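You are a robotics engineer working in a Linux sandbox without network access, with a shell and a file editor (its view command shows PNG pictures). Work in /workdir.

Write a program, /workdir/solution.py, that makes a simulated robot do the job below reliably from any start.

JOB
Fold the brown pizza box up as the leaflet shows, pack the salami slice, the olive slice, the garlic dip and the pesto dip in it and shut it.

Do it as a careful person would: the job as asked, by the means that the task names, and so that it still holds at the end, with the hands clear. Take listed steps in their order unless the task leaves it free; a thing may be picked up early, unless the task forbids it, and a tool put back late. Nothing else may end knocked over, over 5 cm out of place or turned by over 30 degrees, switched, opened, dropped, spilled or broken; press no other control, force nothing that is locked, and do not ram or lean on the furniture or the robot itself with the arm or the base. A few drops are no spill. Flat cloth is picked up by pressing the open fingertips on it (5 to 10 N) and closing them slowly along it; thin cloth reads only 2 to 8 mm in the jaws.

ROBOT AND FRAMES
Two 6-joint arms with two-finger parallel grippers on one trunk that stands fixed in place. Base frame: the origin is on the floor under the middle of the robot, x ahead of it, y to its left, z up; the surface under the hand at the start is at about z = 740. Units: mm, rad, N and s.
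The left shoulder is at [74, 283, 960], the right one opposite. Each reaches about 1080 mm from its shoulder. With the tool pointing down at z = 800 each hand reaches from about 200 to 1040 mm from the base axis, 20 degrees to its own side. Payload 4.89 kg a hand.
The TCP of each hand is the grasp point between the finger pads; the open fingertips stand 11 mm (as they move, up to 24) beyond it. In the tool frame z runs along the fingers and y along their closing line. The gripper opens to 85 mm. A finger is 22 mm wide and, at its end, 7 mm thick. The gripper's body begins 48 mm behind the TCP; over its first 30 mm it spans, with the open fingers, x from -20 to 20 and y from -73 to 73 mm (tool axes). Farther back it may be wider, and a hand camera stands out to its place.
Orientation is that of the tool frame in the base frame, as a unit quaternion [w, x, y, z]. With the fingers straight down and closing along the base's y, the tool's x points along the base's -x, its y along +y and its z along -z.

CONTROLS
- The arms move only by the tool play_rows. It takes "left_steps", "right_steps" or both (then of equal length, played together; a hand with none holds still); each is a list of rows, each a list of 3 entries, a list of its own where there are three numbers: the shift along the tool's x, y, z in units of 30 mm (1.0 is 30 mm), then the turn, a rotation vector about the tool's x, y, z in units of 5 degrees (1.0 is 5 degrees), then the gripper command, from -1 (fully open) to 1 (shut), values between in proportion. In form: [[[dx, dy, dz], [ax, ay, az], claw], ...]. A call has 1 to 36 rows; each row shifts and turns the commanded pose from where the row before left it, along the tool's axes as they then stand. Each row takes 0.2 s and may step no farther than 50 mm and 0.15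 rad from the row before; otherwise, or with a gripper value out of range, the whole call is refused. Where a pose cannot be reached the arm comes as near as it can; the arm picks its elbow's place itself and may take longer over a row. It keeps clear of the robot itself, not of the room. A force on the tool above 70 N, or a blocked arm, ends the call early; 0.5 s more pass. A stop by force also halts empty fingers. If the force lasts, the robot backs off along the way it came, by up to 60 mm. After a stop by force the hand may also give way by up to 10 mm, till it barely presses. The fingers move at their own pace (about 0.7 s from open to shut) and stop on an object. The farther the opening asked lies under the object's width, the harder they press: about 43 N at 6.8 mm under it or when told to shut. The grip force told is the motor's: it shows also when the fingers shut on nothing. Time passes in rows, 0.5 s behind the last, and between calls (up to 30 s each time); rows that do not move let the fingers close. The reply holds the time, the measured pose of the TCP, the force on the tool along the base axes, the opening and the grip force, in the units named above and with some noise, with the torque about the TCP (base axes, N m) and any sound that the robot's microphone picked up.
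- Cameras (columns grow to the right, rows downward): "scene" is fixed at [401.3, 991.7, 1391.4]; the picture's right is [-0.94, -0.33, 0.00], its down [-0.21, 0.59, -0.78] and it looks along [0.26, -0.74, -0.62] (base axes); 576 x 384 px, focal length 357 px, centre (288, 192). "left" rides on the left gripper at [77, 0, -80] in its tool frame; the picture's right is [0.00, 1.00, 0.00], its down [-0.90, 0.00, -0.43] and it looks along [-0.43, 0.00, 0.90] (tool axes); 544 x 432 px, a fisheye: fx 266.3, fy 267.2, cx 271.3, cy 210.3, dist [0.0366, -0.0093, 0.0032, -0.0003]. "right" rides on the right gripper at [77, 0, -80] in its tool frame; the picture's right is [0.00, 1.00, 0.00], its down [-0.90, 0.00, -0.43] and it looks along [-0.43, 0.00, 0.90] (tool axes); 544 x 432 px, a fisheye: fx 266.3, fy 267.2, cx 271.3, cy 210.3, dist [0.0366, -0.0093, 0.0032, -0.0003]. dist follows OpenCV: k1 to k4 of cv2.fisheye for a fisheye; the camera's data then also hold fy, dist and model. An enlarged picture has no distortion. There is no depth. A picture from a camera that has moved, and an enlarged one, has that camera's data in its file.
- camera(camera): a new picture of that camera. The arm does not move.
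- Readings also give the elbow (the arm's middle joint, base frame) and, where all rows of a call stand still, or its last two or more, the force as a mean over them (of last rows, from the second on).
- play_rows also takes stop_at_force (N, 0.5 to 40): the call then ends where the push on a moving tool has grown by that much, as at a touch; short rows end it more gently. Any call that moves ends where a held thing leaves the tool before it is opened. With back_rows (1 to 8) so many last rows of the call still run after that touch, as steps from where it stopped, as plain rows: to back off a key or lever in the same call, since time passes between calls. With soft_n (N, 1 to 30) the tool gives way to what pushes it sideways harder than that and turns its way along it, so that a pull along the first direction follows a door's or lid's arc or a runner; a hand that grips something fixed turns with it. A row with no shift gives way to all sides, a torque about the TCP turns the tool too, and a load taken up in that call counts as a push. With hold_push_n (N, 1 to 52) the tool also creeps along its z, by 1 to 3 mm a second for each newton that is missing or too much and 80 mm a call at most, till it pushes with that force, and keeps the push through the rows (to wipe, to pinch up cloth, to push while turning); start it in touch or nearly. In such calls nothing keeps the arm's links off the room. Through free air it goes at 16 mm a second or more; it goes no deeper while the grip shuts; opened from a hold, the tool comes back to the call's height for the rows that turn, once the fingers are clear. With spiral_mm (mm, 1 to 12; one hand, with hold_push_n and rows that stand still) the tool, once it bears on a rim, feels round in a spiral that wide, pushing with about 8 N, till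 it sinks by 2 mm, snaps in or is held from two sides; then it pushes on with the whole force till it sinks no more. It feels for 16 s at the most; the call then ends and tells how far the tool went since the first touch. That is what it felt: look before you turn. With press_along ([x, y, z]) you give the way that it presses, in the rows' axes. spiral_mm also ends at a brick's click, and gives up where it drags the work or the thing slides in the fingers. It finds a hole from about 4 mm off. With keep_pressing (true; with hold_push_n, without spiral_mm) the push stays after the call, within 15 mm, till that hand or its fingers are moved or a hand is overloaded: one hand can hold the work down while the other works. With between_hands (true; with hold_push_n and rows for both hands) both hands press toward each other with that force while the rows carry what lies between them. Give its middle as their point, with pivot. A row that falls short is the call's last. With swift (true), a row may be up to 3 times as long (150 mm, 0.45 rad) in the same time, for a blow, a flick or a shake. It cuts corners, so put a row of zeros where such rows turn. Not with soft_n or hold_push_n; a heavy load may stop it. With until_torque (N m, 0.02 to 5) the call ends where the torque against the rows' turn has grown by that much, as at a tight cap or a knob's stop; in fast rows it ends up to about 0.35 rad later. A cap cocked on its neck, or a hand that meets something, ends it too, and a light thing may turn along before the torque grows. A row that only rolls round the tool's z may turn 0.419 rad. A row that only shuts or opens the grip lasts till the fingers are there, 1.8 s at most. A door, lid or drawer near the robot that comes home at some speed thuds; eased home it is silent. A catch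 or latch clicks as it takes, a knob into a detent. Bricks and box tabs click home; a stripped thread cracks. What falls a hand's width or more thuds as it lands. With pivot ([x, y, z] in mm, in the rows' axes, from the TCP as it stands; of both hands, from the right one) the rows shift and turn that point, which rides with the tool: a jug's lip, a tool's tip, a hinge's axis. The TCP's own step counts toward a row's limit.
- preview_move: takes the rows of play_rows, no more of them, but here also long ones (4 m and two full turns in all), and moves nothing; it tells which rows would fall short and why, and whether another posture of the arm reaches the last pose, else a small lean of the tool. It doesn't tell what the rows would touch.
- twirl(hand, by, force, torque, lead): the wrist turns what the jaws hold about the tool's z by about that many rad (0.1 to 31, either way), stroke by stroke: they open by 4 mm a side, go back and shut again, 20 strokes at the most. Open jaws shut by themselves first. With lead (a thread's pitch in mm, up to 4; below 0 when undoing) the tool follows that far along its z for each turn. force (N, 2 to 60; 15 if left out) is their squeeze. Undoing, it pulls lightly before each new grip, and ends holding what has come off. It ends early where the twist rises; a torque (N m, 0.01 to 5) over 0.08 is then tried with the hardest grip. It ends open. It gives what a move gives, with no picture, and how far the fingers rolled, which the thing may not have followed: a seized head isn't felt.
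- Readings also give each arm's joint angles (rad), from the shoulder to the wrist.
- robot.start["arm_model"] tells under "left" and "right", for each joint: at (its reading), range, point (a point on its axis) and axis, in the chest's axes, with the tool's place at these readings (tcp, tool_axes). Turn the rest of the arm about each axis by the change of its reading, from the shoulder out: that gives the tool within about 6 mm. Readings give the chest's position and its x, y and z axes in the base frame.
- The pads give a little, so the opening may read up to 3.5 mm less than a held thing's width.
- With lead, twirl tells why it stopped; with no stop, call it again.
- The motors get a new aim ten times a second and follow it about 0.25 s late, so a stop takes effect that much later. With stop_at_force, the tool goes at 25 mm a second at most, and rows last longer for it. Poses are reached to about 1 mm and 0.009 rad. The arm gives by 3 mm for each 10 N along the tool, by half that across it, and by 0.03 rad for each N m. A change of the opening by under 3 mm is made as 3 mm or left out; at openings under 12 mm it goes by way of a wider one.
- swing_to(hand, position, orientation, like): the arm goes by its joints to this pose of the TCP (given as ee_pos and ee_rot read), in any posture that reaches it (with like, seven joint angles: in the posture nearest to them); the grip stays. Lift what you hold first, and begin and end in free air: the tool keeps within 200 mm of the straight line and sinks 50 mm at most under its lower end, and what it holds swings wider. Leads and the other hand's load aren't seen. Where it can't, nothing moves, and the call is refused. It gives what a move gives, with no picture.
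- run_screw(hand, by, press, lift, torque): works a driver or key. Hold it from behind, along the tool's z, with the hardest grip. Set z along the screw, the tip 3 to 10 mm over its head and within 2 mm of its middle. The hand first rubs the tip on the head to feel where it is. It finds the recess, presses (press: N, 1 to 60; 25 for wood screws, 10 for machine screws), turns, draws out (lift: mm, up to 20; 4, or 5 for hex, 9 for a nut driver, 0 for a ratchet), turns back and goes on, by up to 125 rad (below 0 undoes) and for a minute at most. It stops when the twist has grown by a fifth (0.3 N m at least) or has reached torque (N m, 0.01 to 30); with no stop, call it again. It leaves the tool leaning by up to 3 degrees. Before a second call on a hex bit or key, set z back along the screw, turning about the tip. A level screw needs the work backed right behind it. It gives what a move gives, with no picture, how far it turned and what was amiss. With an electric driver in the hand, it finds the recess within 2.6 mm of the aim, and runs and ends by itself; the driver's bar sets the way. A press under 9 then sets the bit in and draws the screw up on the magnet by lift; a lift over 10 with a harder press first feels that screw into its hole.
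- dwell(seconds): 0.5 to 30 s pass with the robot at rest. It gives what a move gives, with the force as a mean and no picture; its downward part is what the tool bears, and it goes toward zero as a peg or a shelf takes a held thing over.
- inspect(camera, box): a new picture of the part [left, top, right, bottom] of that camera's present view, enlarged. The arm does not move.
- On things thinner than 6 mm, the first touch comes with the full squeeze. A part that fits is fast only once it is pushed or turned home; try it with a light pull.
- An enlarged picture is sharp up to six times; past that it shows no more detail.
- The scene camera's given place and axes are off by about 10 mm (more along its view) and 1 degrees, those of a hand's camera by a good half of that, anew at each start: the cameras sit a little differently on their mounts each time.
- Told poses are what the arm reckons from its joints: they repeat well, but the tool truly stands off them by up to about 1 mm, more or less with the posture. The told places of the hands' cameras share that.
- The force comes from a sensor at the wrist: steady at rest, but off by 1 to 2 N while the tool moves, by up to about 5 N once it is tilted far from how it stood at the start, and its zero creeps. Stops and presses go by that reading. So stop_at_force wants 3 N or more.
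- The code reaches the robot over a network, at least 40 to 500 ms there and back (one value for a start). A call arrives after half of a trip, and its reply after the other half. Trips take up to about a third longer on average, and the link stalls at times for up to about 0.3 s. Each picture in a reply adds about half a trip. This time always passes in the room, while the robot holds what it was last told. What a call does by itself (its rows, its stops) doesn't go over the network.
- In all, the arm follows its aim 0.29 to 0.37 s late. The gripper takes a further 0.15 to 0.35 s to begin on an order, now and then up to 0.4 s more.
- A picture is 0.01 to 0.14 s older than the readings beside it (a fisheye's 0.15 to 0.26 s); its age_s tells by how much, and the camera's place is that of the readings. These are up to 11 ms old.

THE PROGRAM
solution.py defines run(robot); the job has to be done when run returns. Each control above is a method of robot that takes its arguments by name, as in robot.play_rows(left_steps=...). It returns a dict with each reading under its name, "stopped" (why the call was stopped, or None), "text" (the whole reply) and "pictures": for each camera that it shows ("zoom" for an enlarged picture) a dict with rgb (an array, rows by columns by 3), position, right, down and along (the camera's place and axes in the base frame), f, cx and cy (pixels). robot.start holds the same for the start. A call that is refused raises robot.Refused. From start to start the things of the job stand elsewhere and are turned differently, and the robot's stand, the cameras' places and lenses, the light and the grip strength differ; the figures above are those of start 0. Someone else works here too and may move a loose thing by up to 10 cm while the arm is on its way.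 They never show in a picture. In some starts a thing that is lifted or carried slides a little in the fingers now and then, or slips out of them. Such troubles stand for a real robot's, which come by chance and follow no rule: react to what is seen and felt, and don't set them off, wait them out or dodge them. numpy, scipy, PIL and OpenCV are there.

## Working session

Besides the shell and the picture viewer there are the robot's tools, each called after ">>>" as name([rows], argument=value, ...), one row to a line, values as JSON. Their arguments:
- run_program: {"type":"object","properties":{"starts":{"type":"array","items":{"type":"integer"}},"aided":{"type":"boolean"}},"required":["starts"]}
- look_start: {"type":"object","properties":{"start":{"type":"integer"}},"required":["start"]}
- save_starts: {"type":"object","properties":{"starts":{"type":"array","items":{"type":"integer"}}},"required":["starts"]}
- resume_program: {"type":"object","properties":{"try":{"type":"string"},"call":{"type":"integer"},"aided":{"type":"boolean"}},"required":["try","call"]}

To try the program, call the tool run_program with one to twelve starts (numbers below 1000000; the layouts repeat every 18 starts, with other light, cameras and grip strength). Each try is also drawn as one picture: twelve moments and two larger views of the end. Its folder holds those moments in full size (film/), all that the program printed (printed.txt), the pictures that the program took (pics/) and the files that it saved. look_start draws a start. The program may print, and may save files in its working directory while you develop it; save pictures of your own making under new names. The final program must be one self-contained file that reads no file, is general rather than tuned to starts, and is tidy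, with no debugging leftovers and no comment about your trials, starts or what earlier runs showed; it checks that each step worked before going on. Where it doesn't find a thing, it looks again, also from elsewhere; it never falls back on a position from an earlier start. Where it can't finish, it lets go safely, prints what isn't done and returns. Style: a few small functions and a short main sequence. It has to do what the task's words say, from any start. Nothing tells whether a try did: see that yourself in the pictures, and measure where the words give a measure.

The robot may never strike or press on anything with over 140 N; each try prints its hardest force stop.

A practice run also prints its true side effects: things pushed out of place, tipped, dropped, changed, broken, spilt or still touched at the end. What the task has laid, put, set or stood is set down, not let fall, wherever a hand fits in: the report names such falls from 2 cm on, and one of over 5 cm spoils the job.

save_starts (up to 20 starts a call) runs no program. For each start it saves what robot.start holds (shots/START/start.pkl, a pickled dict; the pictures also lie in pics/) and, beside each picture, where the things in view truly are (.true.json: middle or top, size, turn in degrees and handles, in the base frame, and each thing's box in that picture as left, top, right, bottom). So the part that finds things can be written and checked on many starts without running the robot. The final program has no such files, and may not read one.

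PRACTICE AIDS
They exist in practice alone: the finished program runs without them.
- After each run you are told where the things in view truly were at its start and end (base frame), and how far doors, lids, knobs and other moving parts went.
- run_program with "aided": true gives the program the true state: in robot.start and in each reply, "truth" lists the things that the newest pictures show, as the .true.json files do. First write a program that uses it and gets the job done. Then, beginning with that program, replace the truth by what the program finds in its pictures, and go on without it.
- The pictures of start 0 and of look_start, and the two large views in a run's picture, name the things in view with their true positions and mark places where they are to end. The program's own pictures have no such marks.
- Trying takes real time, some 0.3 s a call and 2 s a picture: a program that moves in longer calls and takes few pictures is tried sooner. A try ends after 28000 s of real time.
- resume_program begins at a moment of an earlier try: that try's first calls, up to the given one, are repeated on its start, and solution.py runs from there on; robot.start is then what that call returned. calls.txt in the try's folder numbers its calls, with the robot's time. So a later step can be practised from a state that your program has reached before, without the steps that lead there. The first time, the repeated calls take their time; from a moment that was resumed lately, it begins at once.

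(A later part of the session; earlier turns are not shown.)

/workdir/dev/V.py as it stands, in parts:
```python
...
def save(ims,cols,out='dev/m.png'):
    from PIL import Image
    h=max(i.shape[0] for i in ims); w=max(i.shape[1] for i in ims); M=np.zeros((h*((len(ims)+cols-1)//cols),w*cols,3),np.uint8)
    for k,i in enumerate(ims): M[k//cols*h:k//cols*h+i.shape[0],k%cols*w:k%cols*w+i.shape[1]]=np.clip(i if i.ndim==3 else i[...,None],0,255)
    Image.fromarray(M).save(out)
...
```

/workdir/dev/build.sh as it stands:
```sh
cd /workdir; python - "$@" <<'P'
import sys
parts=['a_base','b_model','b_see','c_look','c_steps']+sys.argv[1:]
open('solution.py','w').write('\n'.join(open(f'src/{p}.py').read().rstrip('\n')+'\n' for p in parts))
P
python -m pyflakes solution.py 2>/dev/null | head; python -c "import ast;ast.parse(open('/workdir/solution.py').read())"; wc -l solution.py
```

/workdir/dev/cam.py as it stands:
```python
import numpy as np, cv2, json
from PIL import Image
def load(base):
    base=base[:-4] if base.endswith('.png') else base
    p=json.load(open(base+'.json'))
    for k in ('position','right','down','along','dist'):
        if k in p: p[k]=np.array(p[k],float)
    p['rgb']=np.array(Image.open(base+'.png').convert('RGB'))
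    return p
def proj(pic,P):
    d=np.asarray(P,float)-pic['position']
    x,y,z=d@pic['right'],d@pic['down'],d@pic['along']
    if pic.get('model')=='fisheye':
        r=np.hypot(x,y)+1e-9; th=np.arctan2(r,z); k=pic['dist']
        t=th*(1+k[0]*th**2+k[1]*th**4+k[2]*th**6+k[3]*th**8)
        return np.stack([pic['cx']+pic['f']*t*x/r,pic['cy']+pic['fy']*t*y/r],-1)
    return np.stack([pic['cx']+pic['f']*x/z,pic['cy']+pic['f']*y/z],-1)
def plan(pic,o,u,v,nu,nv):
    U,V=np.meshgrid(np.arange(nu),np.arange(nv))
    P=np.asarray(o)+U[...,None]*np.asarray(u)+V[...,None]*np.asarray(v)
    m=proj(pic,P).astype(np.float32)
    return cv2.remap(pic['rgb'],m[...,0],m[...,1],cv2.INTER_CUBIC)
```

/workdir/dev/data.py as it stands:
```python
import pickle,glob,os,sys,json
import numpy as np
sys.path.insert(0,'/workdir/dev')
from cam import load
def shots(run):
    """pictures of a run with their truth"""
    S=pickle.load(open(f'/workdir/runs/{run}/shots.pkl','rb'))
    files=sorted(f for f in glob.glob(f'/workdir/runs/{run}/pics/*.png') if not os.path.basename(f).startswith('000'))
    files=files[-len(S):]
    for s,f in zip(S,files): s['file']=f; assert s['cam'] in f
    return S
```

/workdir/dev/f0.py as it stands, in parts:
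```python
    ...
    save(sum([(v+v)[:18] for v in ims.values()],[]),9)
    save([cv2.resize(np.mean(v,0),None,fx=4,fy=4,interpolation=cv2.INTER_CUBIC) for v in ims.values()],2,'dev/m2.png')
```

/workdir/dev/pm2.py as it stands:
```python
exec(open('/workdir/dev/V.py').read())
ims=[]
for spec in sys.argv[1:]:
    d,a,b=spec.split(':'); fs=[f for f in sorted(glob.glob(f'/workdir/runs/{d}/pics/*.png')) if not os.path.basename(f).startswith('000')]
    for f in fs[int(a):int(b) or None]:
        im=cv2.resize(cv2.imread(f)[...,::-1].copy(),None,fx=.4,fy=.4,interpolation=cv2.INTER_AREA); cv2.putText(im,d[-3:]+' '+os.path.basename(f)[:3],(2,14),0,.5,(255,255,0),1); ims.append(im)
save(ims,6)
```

>>> resume_program(try="108_start231", call=40, aided=true)

```text
start 231: the program ran to its end; ended at 334 s after 189 calls; force stops 0; side effects: pizza box is still touched; pizza box left side is still touched; picture: runs/116_start231/film.png
truly, at the start (base frame, mm): brown pizza box middle [813.0, 68.0, 741.0], turned 19.0 degrees; salami slice middle [1025.0, -189.0, 760.0], turned 114.0 degrees; brown pizza box inside top [812.0, 69.0, 743.0], turned 19.0 degrees; olive slice middle [950.0, -223.0, 760.0], turned 114.0 degrees; garlic dip middle [889.0, -289.0, 763.0], turned 114.0 degrees; pesto dip middle [823.0, -242.0, 763.0], turned 114.0 degrees; bristle head middle [678.0, -475.0, 759.0], turned -90.0 degrees; soap valve middle [748.0, -405.0, 752.0], turned -90.0 degrees; brown pizza box left back ear middle [663.0, 144.0, 741.0], turned to 0.0 degrees (shut 90.0, open 0.0); pump spring middle [778.0, -475.0, 753.0], turned -90.0 degrees; brown pizza box left side middle [702.0, 30.0, 741.0], turned to 0.0 degrees (shut 90.0, open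 0.0); brown pizza box left lid wing middle [633.0, 261.0, 741.0], turned to 0.0 degrees (shut 90.0, open 0.0); pump piston middle [848.0, -430.0, 754.0], turned -90.0 degrees; brown pizza box back wall middle [773.0, 183.0, 741.0], turned to -0.0 degrees (shut 90.0, open 0.0); brush stand middle [758.0, -590.0, 751.0], turned -90.0 degrees; brown pizza box lid middle [735.0, 293.0, 741.0], turned to 0.0 degrees (shut 90.0, open 0.0)
truly, at the end (base frame, mm): brown pizza box middle [775.0, 135.0, 741.0], turned -9.0 degrees; salami slice middle [1025.0, -189.0, 760.0], turned 114.0 degrees; brown pizza box inside top [776.0, 137.0, 743.0], turned -9.0 degrees; olive slice middle [950.0, -223.0, 760.0], turned 114.0 degrees; brown pizza box left side middle [660.0, 153.0, 743.0], turned to 2.7 degrees (shut 90.0, open 0.0); brown pizza box front wall middle [757.0, 15.0, 741.0], turned to 0.0 degrees (shut 90.0, open 0.0); brown pizza box left back ear middle [679.0, 273.0, 743.0], turned to 0.1 degrees (shut 90.0, open 0.0); brown pizza box wall top middle [752.0, -13.0, 742.0], turned to 0.2 degrees (shut 90.0, open 0.0); brown pizza box left front ear middle [641.0, 32.0, 743.0], turned to 0.1 degrees (shut 90.0, open 0.0); brown pizza box inner wall middle [748.0, -40.0, 742.0], turned to -0.0 degrees (shut 90.0, open 0.0); brown pizza box right side middle [891.0, 118.0, 742.0], turned to 0.3 degrees (shut 90.0, open 0.0); brown pizza box back wall middle [794.0, 256.0, 741.0], turned to 0.1 degrees (shut 90.0, open 0.0); brown pizza box right front ear middle [872.0, -3.0, 742.0], turned to 0.1 degrees (shut 90.0, open 0.0); brown pizza box right back ear middle [909.0, 237.0, 742.0], turned to 0.2 degrees (shut 90.0, open 0.0); brown pizza box left lid wing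 middle [707.0, 391.0, 742.0], turned to 0.1 degrees (shut 90.0, open 0.0); brown pizza box lid middle [812.0, 371.0, 742.0], turned to -0.0 degrees (shut 90.0, open 0.0)
truly, parts that move: brown pizza box left back ear turns from 90 (shut) to 0 (open) degrees: 0 at the start, 0 to 0.1 on the way, 0.1 at the end; brown pizza box left side turns from 90 (shut) to 0 (open) degrees: 0 at the start, 0 to 4.4 on the way, 2.7 at the end; brown pizza box left lid wing turns from 90 (shut) to 0 (open) degrees: 0 at the start, 0 to 0.1 on the way, 0.1 at the end; brown pizza box back wall turns from 90 (shut) to 0 (open) degrees: -0 at the start, -0 to 0.1 on the way, 0.1 at the end; brown pizza box lid turns from 90 (shut) to 0 (open) degrees: 0 at the start, -0.1 to 0 on the way, -0 at the end; brown pizza box front wall turns from 90 (shut) to 0 (open) degrees: 0 at the start, 0 to 0.1 on the way, 0 at the end; brown pizza box wall top turns from 90 (shut) to 0 (open) degrees: 0.3 at the start, 0.2 to 0.3 on the way, 0.2 at the end; brown pizza box right side turns from 90 (shut) to 0 (open) degrees: 0.1 at the start, 0.1 to 0.3 on the way, 0.3 at the end
0 3 4 [754.2, 137.3, 0.0] R0 [-8.0, -4.7, 53.0] L [-15.8, 3.4, -1.5] R [-2.8, -3.7, 50.2] 
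1 3 10 [758.3, 137.5, -0.5] R0 [-7.8, -4.1, 52.8] L [-16.4, 2.9, -1.3] R [-2.8, -2.6, 51.3] 
2 3 4 [759.0, 137.3, -1.2] R0 [-7.2, -3.8, 53.0] L [-16.5, 3.4, -1.3] R [-2.1, -2.6, 51.2] 
3 3 10 [760.0, 137.3, -1.9] R0 [-6.8, -3.7, 51.4] L [-16.4, 3.7, -1.4] R [-1.7, -3.7, 50.1] 
4 3 4 [760.0, 136.9, -2.4] R0 [-6.5, -3.8, 51.4] L [-15.3, 3.8, -1.6] R [-3.7, -4.2, 51.1] 
5 3 10 [761.4, 136.9, -2.6] R0 [-8.0, -4.2, 51.1] L [-16.4, 3.5, -1.5] R [-2.1, -3.0, 49.4] 
6 3 4 [763.8, 136.9, -3.2] R0 [-7.7, -3.8, 52.6] L [-16.2, 4.0, -1.6] R [-2.4, -2.8, 50.8] 
7 3 10 [763.9, 136.9, -3.9] R0 [-7.2, -3.8, 51.6] L [-15.2, 4.3, -1.2] R [-2.4, -2.8, 49.3] 
8 3 4 [765.8, 136.9, -4.4] R0 [-8.2, -4.6, 51.2] L [-16.3, 4.1, -1.2] R [-1.7, -3.2, 50.1] 
9 3 10 [764.8, 137.1, -5.1] R0 [-8.0, -3.8, 51.0] L [-16.9, 6.5, -1.2] R [-1.5, -4.1, 50.7] 
10 3 4 [764.0, 136.9, -5.4] R0 [-8.2, -4.0, 53.5] L [-15.8, 4.2, -1.4] R [-2.6, -2.8, 51.4] 
11 3 10 [764.9, 137.0, -5.8] R0 [-6.6, -2.6, 51.7] L [-16.0, 4.4, -1.7] R [-2.4, -2.6, 49.7] 
12 3 4 [766.9, 136.3, -6.5] R0 [-7.2, -3.3, 51.7] L [-15.8, 4.0, -1.5] R [-2.0, -4.1, 49.8] 
13 3 10 [768.0, 136.5, -7.1] R0 [-8.0, -3.4, 51.8] L [-17.2, 6.7, -1.5] R [-1.8, -4.3, 49.6] 
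14 3 4 [769.2, 136.6, -7.8] R0 [-7.8, -3.2, 51.8] L [-16.1, 6.1, -1.8] R [-2.1, -2.9, 49.9] 
15 3 10 [771.7, 136.1, -8.2] R0 [-7.9, -3.1, 51.4] L [-16.1, 5.7, -1.1] R [-2.6, -3.1, 49.6]
```

```bash
cd /workdir; cat runs/116_start231/printed.txt; bash dev/build.sh; cmp solution.py old/solution_107.py && echo restored
```

```text
0 3 4 [754.2, 137.3, 0.0] R0 [-8.0, -4.7, 53.0] L [-15.8, 3.4, -1.5] R [-2.8, -3.7, 50.2] 
1 3 10 [758.3, 137.5, -0.5] R0 [-7.8, -4.1, 52.8] L [-16.4, 2.9, -1.3] R [-2.8, -2.6, 51.3] 
2 3 4 [759.0, 137.3, -1.2] R0 [-7.2, -3.8, 53.0] L [-16.5, 3.4, -1.3] R [-2.1, -2.6, 51.2] 
3 3 10 [760.0, 137.3, -1.9] R0 [-6.8, -3.7, 51.4] L [-16.4, 3.7, -1.4] R [-1.7, -3.7, 50.1] 
4 3 4 [760.0, 136.9, -2.4] R0 [-6.5, -3.8, 51.4] L [-15.3, 3.8, -1.6] R [-3.7, -4.2, 51.1] 
5 3 10 [761.4, 136.9, -2.6] R0 [-8.0, -4.2, 51.1] L [-16.4, 3.5, -1.5] R [-2.1, -3.0, 49.4] 
6 3 4 [763.8, 136.9, -3.2] R0 [-7.7, -3.8, 52.6] L [-16.2, 4.0, -1.6] R [-2.4, -2.8, 50.8] 
7 3 10 [763.9, 136.9, -3.9] R0 [-7.2, -3.8, 51.6] L [-15.2, 4.3, -1.2] R [-2.4, -2.8, 49.3] 
8 3 4 [765.8, 136.9, -4.4] R0 [-8.2, -4.6, 51.2] L [-16.3, 4.1, -1.2] R [-1.7, -3.2, 50.1] 
9 3 10 [764.8, 137.1, -5.1] R0 [-8.0, -3.8, 51.0] L [-16.9, 6.5, -1.2] R [-1.5, -4.1, 50.7] 
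10 3 4 [764.0, 136.9, -5.4] R0 [-8.2, -4.0, 53.5] L [-15.8, 4.2, -1.4] R [-2.6, -2.8, 51.4] 
11 3 10 [764.9, 137.0, -5.8] R0 [-6.6, -2.6, 51.7] L [-16.0, 4.4, -1.7] R [-2.4, -2.6, 49.7] 
12 3 4 [766.9, 136.3, -6.5] R0 [-7.2, -3.3, 51.7] L [-15.8, 4.0, -1.5] R [-2.0, -4.1, 49.8] 
13 3 10 [768.0, 136.5, -7.1] R0 [-8.0, -3.4, 51.8] L [-17.2, 6.7, -1.5] R [-1.8, -4.3, 49.6] 
14 3 4 [769.2, 136.6, -7.8] R0 [-7.8, -3.2, 51.8] L [-16.1, 6.1, -1.8] R [-2.1, -2.9, 49.9] 
15 3 10 [771.7, 136.1, -8.2] R0 [-7.9, -3.1, 51.4] L [-16.1, 5.7, -1.1] R [-2.6, -3.1, 49.6] 
1213 solution.py
restored
```

```bash
cd /workdir; ls runs/108_start228/film | tr '\n' ' '; python - <<'P'
exec(open('/workdir/dev/V.py').read())
ims=[]
for d in sorted(glob.glob('/workdir/runs/10[78]_start*')):
    f=sorted(glob.glob(d+'/pics/*right.png'))[-1]
    im=cv2.resize(cv2.imread(f)[...,::-1].copy(),None,fx=.55,fy=.55,interpolation=cv2.INTER_AREA); cv2.putText(im,d[-3:],(2,20),0,.7,(255,255,0),2); ims.append(im)
save(ims,6,'dev/m2.png')
P
python dev/pm2.py 107_start218:27:-2 107_start220:27:-2
```

```text
00_0s.png 01_27s.png 02_67s.png 03_91s.png 04_146s.png 05_192s.png 06_294s.png 07_375s.png 08_525s.png 09_663s.png 10_864s.png 11_924s.png 
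```

View /workdir/dev/m2.png

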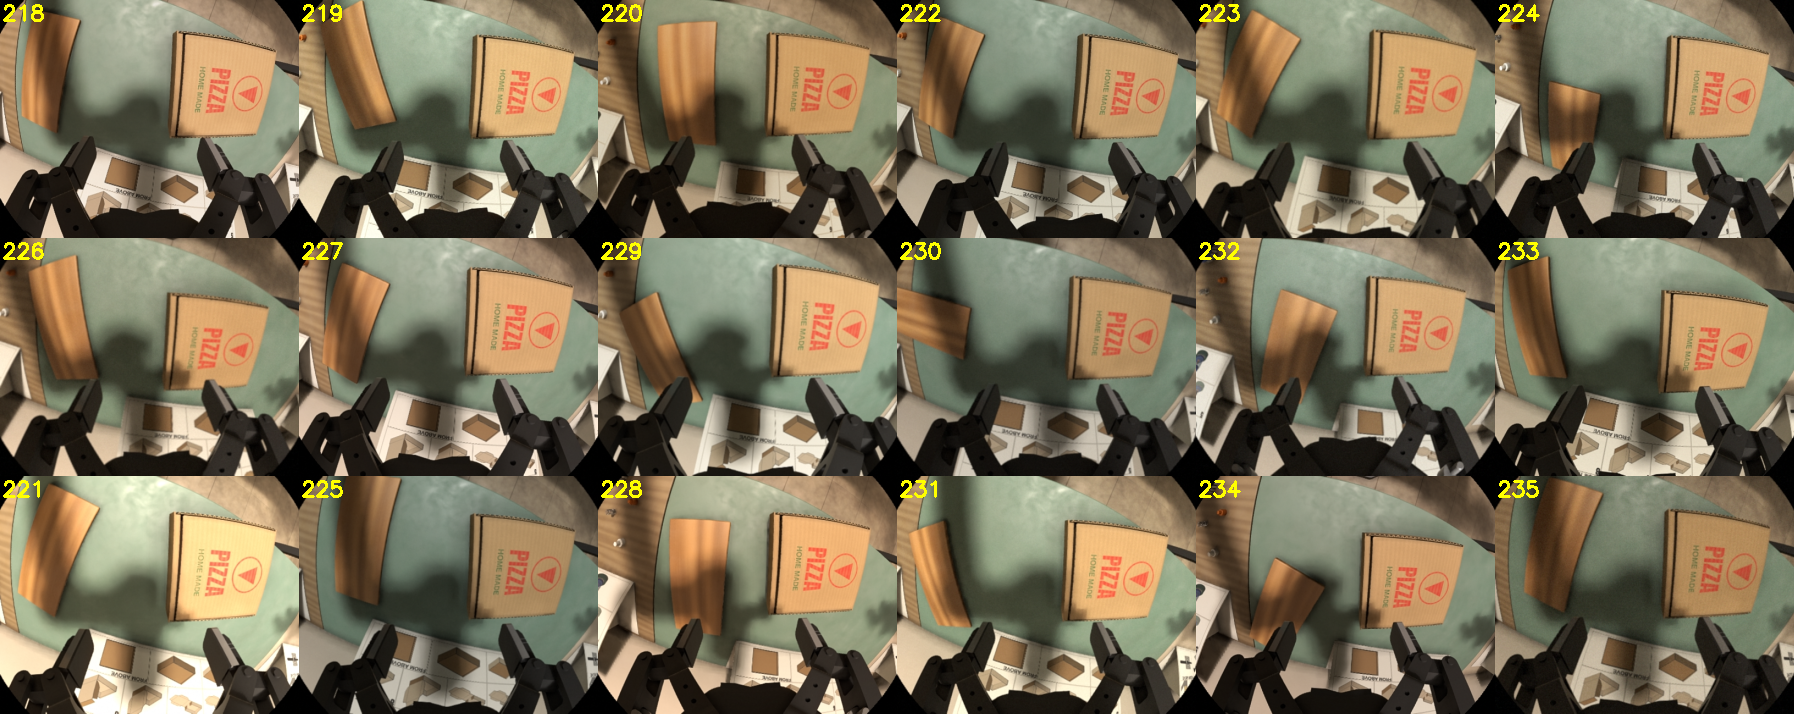

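View /workdir/dev/m.png

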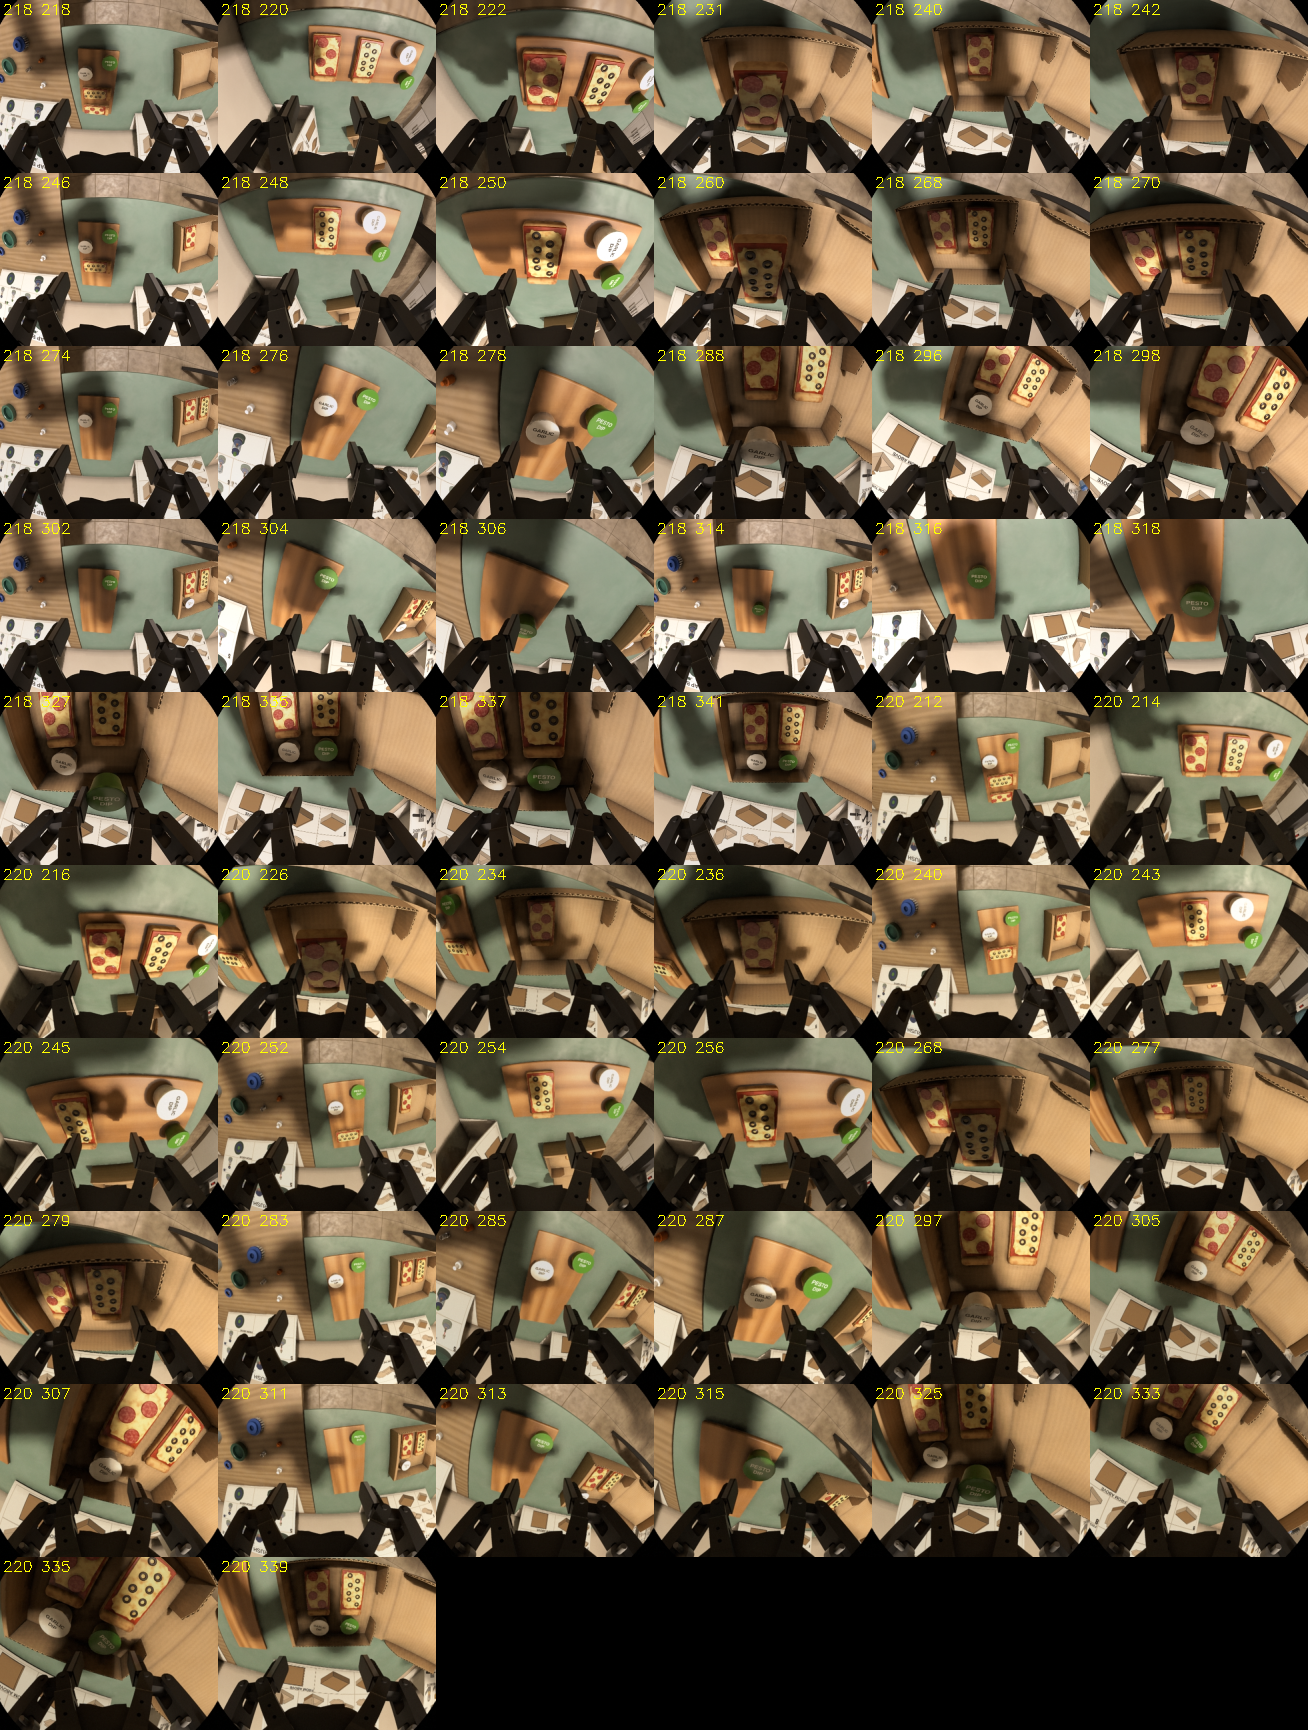

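```bash
cd /workdir && python dev/pm2.py 107_start222:27:-2 107_start223:26:-2 && cp dev/m.png dev/ma.png; python dev/pm2.py 108_start225:27:-2 108_start235:27:-2 && cp dev/m.png dev/mb.png; python dev/pm2.py 108_start228:32:-2 108_start231:31:-2 && cp dev/m.png dev/mc.png
```

```text
(no output)
```

View /workdir/dev/ma.png

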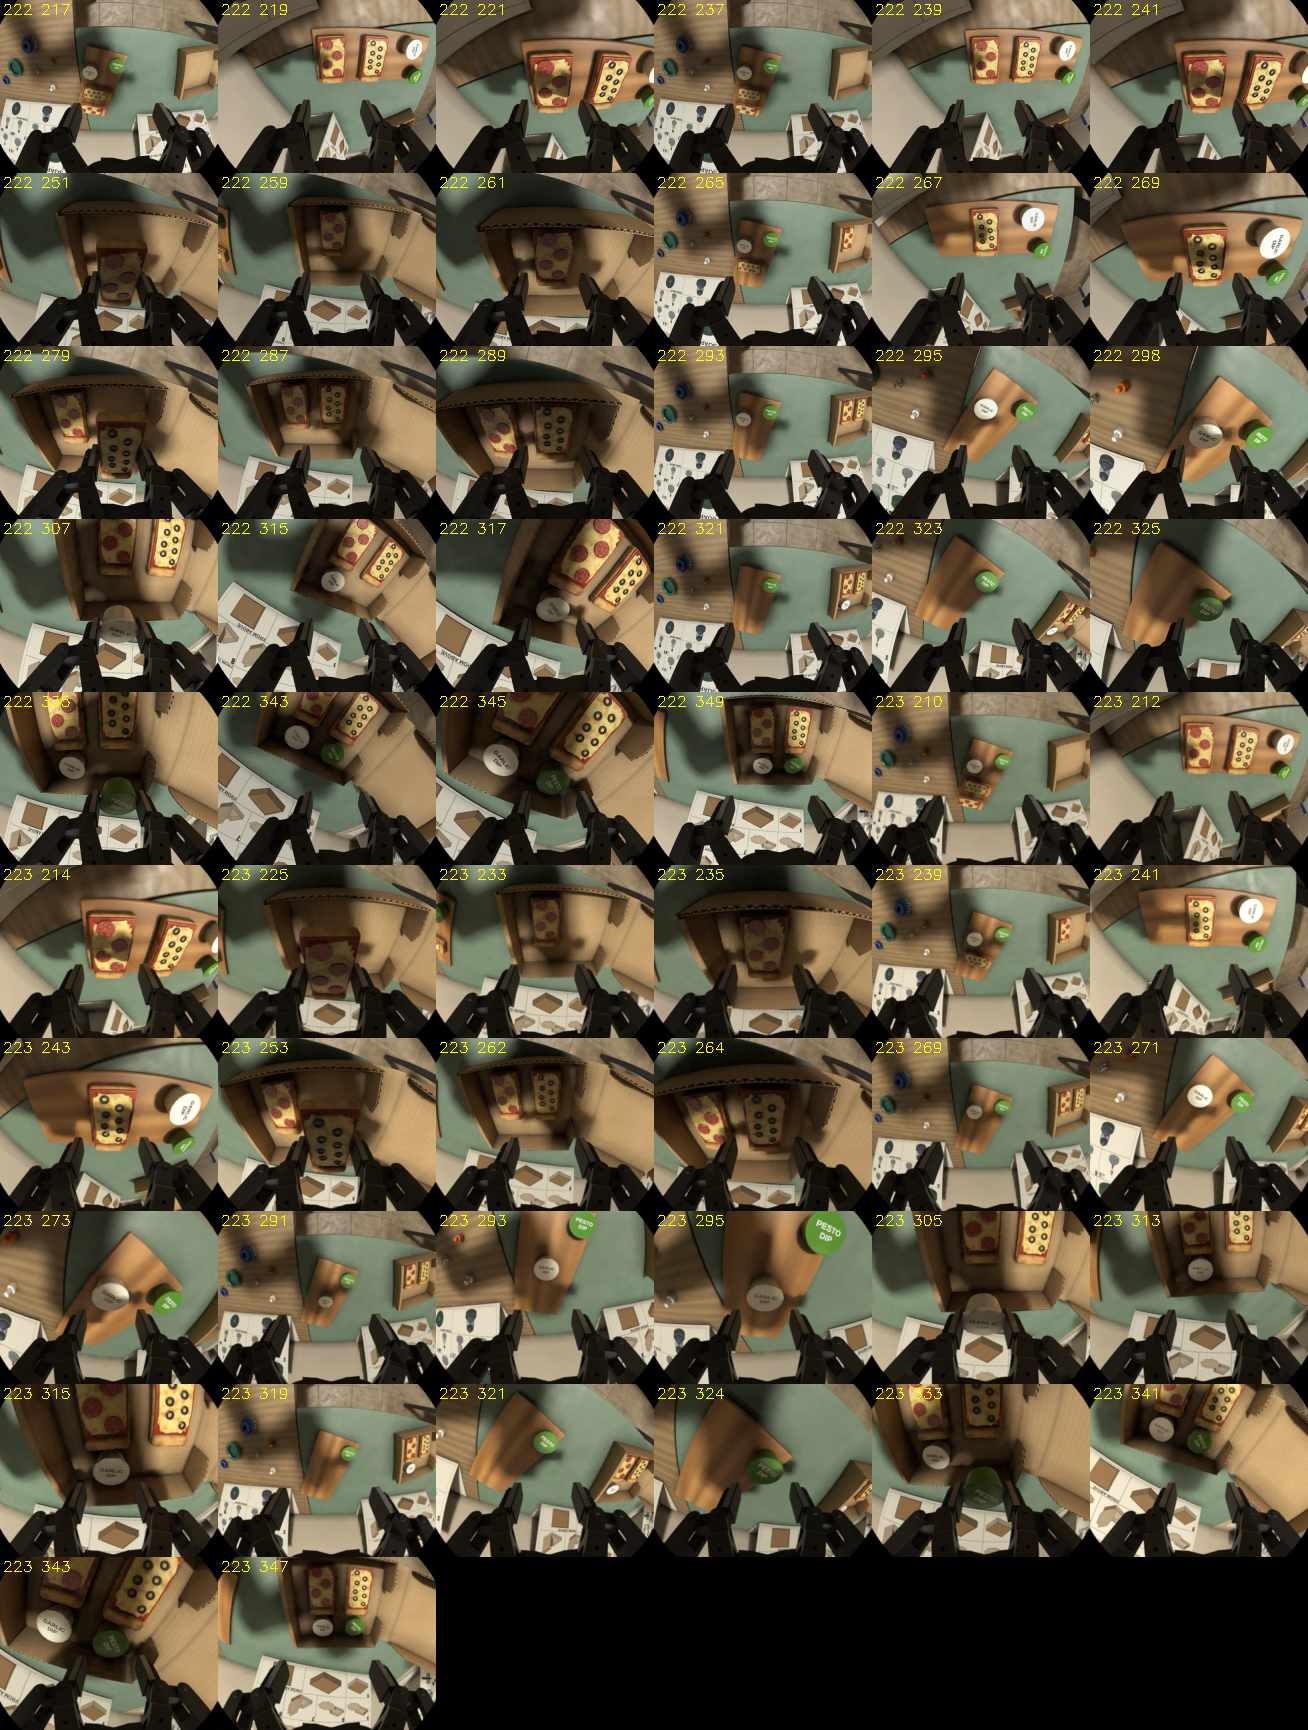

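View /workdir/dev/mb.png

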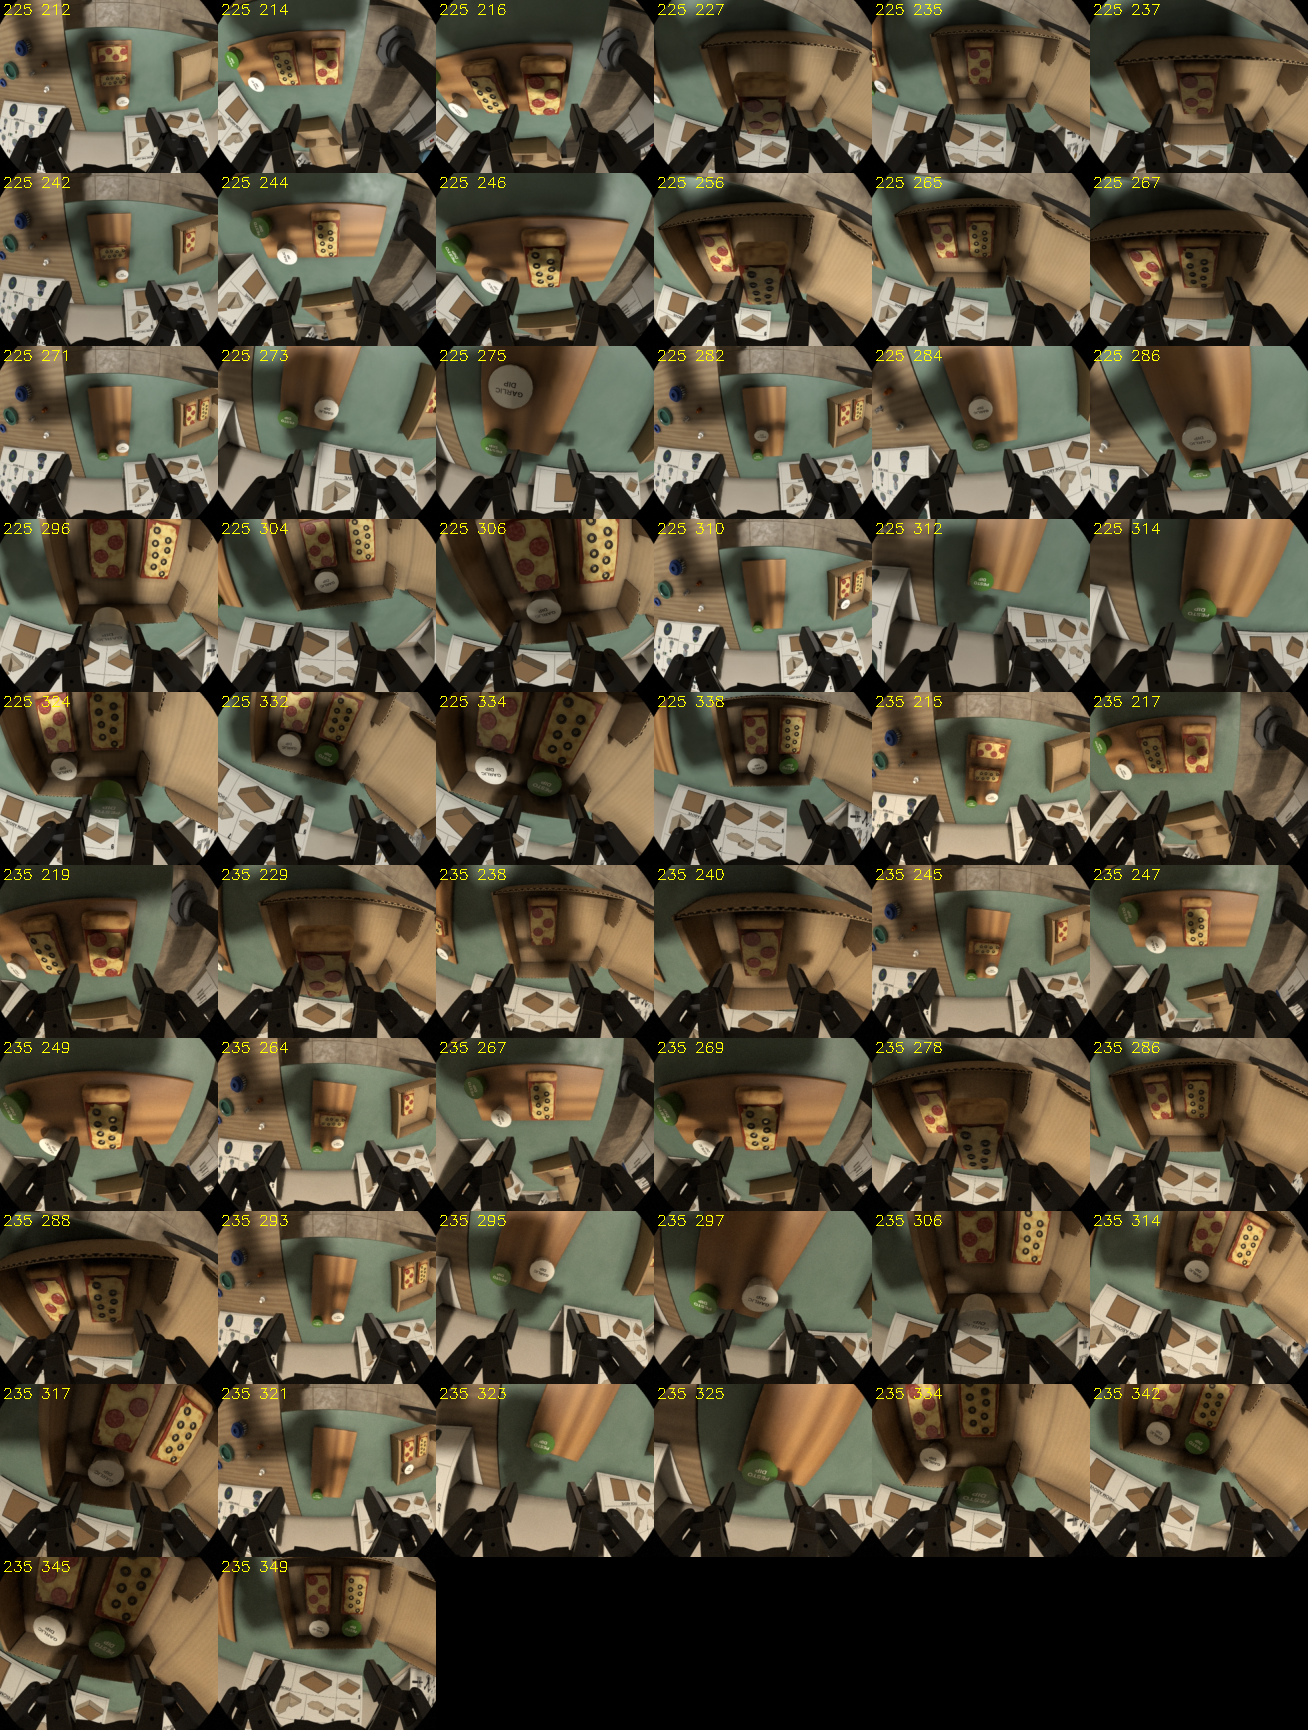

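View /workdir/dev/mc.png

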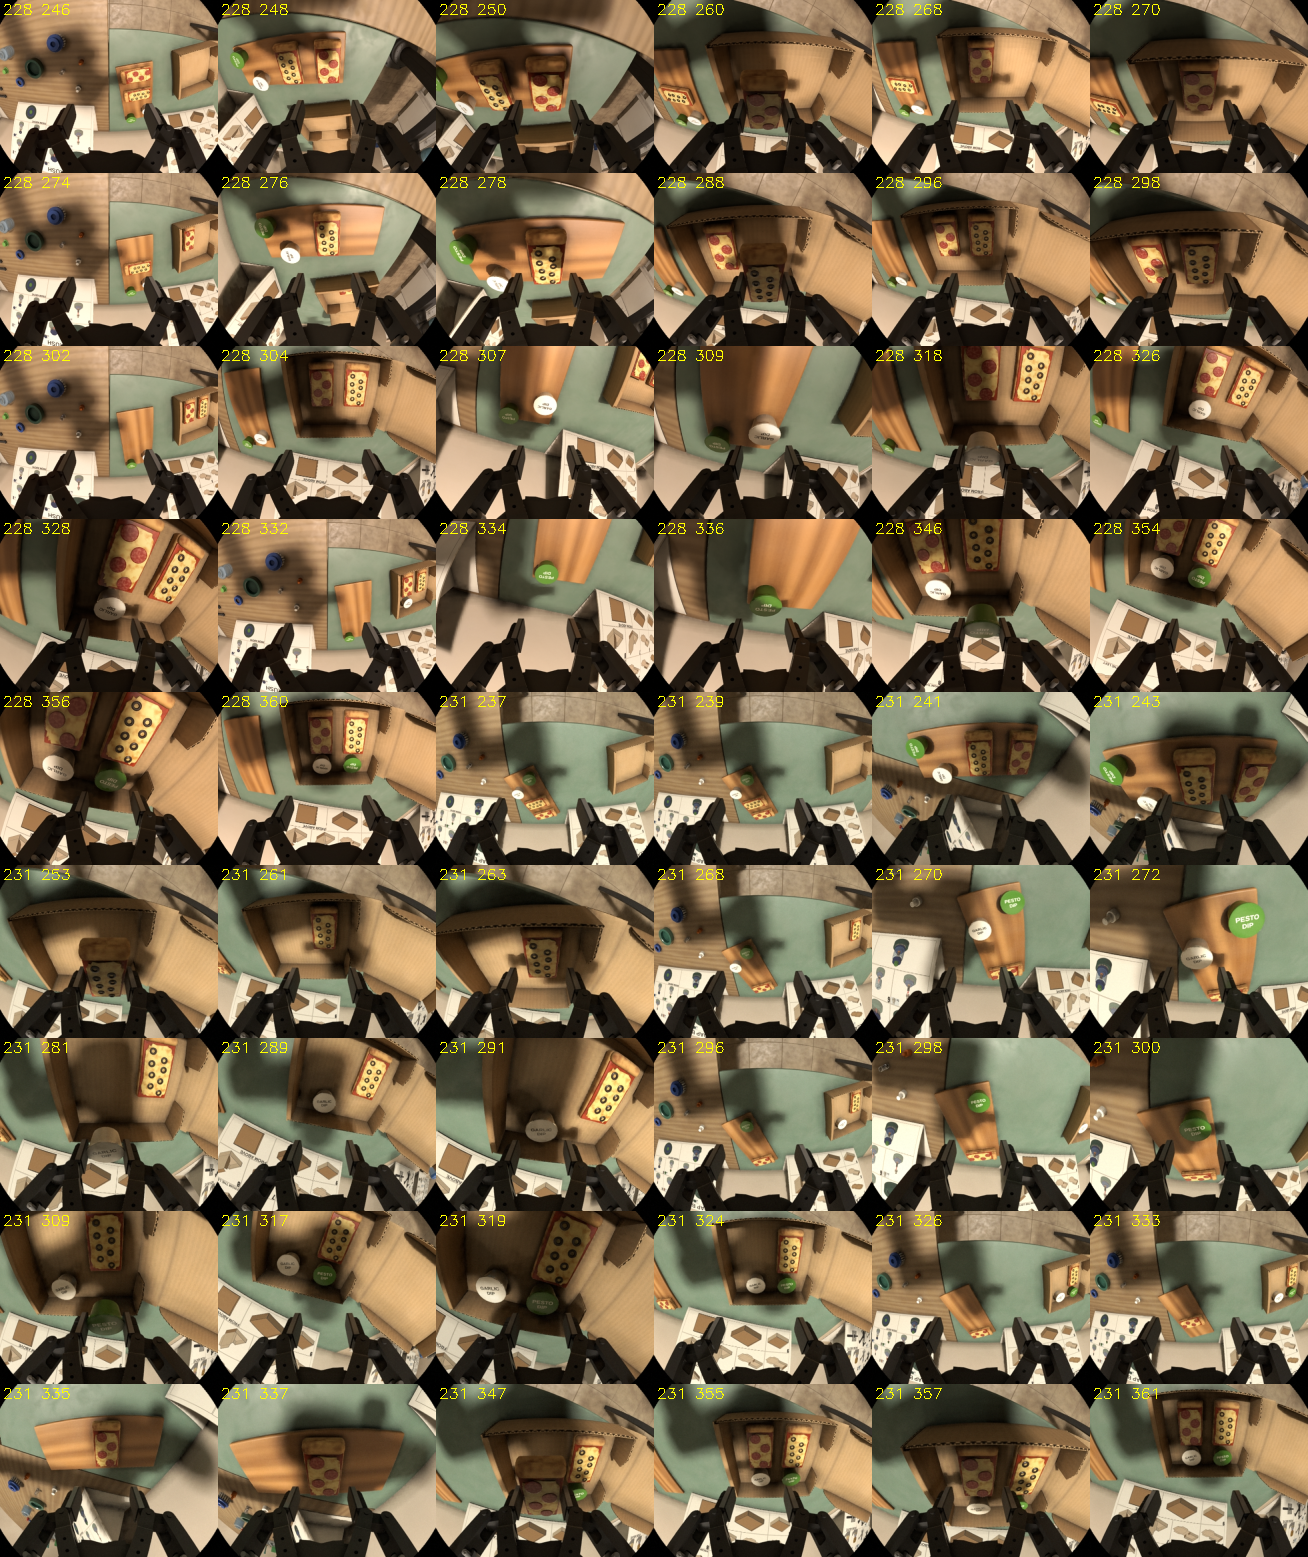

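```bash
cd /workdir && cmp solution.py runs/108_start231/solution.py && cmp solution.py runs/107_start218/solution.py && echo "same as tried"; python -m pyflakes solution.py; grep -n -E "open\(|truth|pickle|imwrite" solution.py
```

```text
same as tried
python3.13: No module named pyflakes
```

```bash
cd /workdir && python - <<'P'
import ast, builtins, collections
t=ast.parse(open('solution.py').read())
loads=collections.Counter([n.id for n in ast.walk(t) if isinstance(n,ast.Name) and isinstance(n.ctx,ast.Load)]+[n.attr for n in ast.walk(t) if isinstance(n,ast.Attribute)])
defs={n.name for n in ast.walk(t) if isinstance(n,(ast.FunctionDef,ast.ClassDef))}
stores={n.id for n in ast.walk(t) if isinstance(n,ast.Name) and isinstance(n.ctx,ast.Store)}
imports={(a.asname or a.name) for n in ast.walk(t) if isinstance(n,(ast.Import,ast.ImportFrom)) for a in n.names}
args={n.arg for n in ast.walk(t) if isinstance(n,ast.arg)}|{n.name for n in ast.walk(t) if isinstance(n,ast.ExceptHandler) and n.name}
print('unused:',sorted(x for x in defs|stores|imports|args if not loads[x]))
print('undefined:',sorted({n.id for n in ast.walk(t) if isinstance(n,ast.Name) and isinstance(n.ctx,ast.Load)}-defs-stores-imports-args-set(dir(builtins))))
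P
```

```text
unused: ['_', '__init__', 'run']
undefined: []
```

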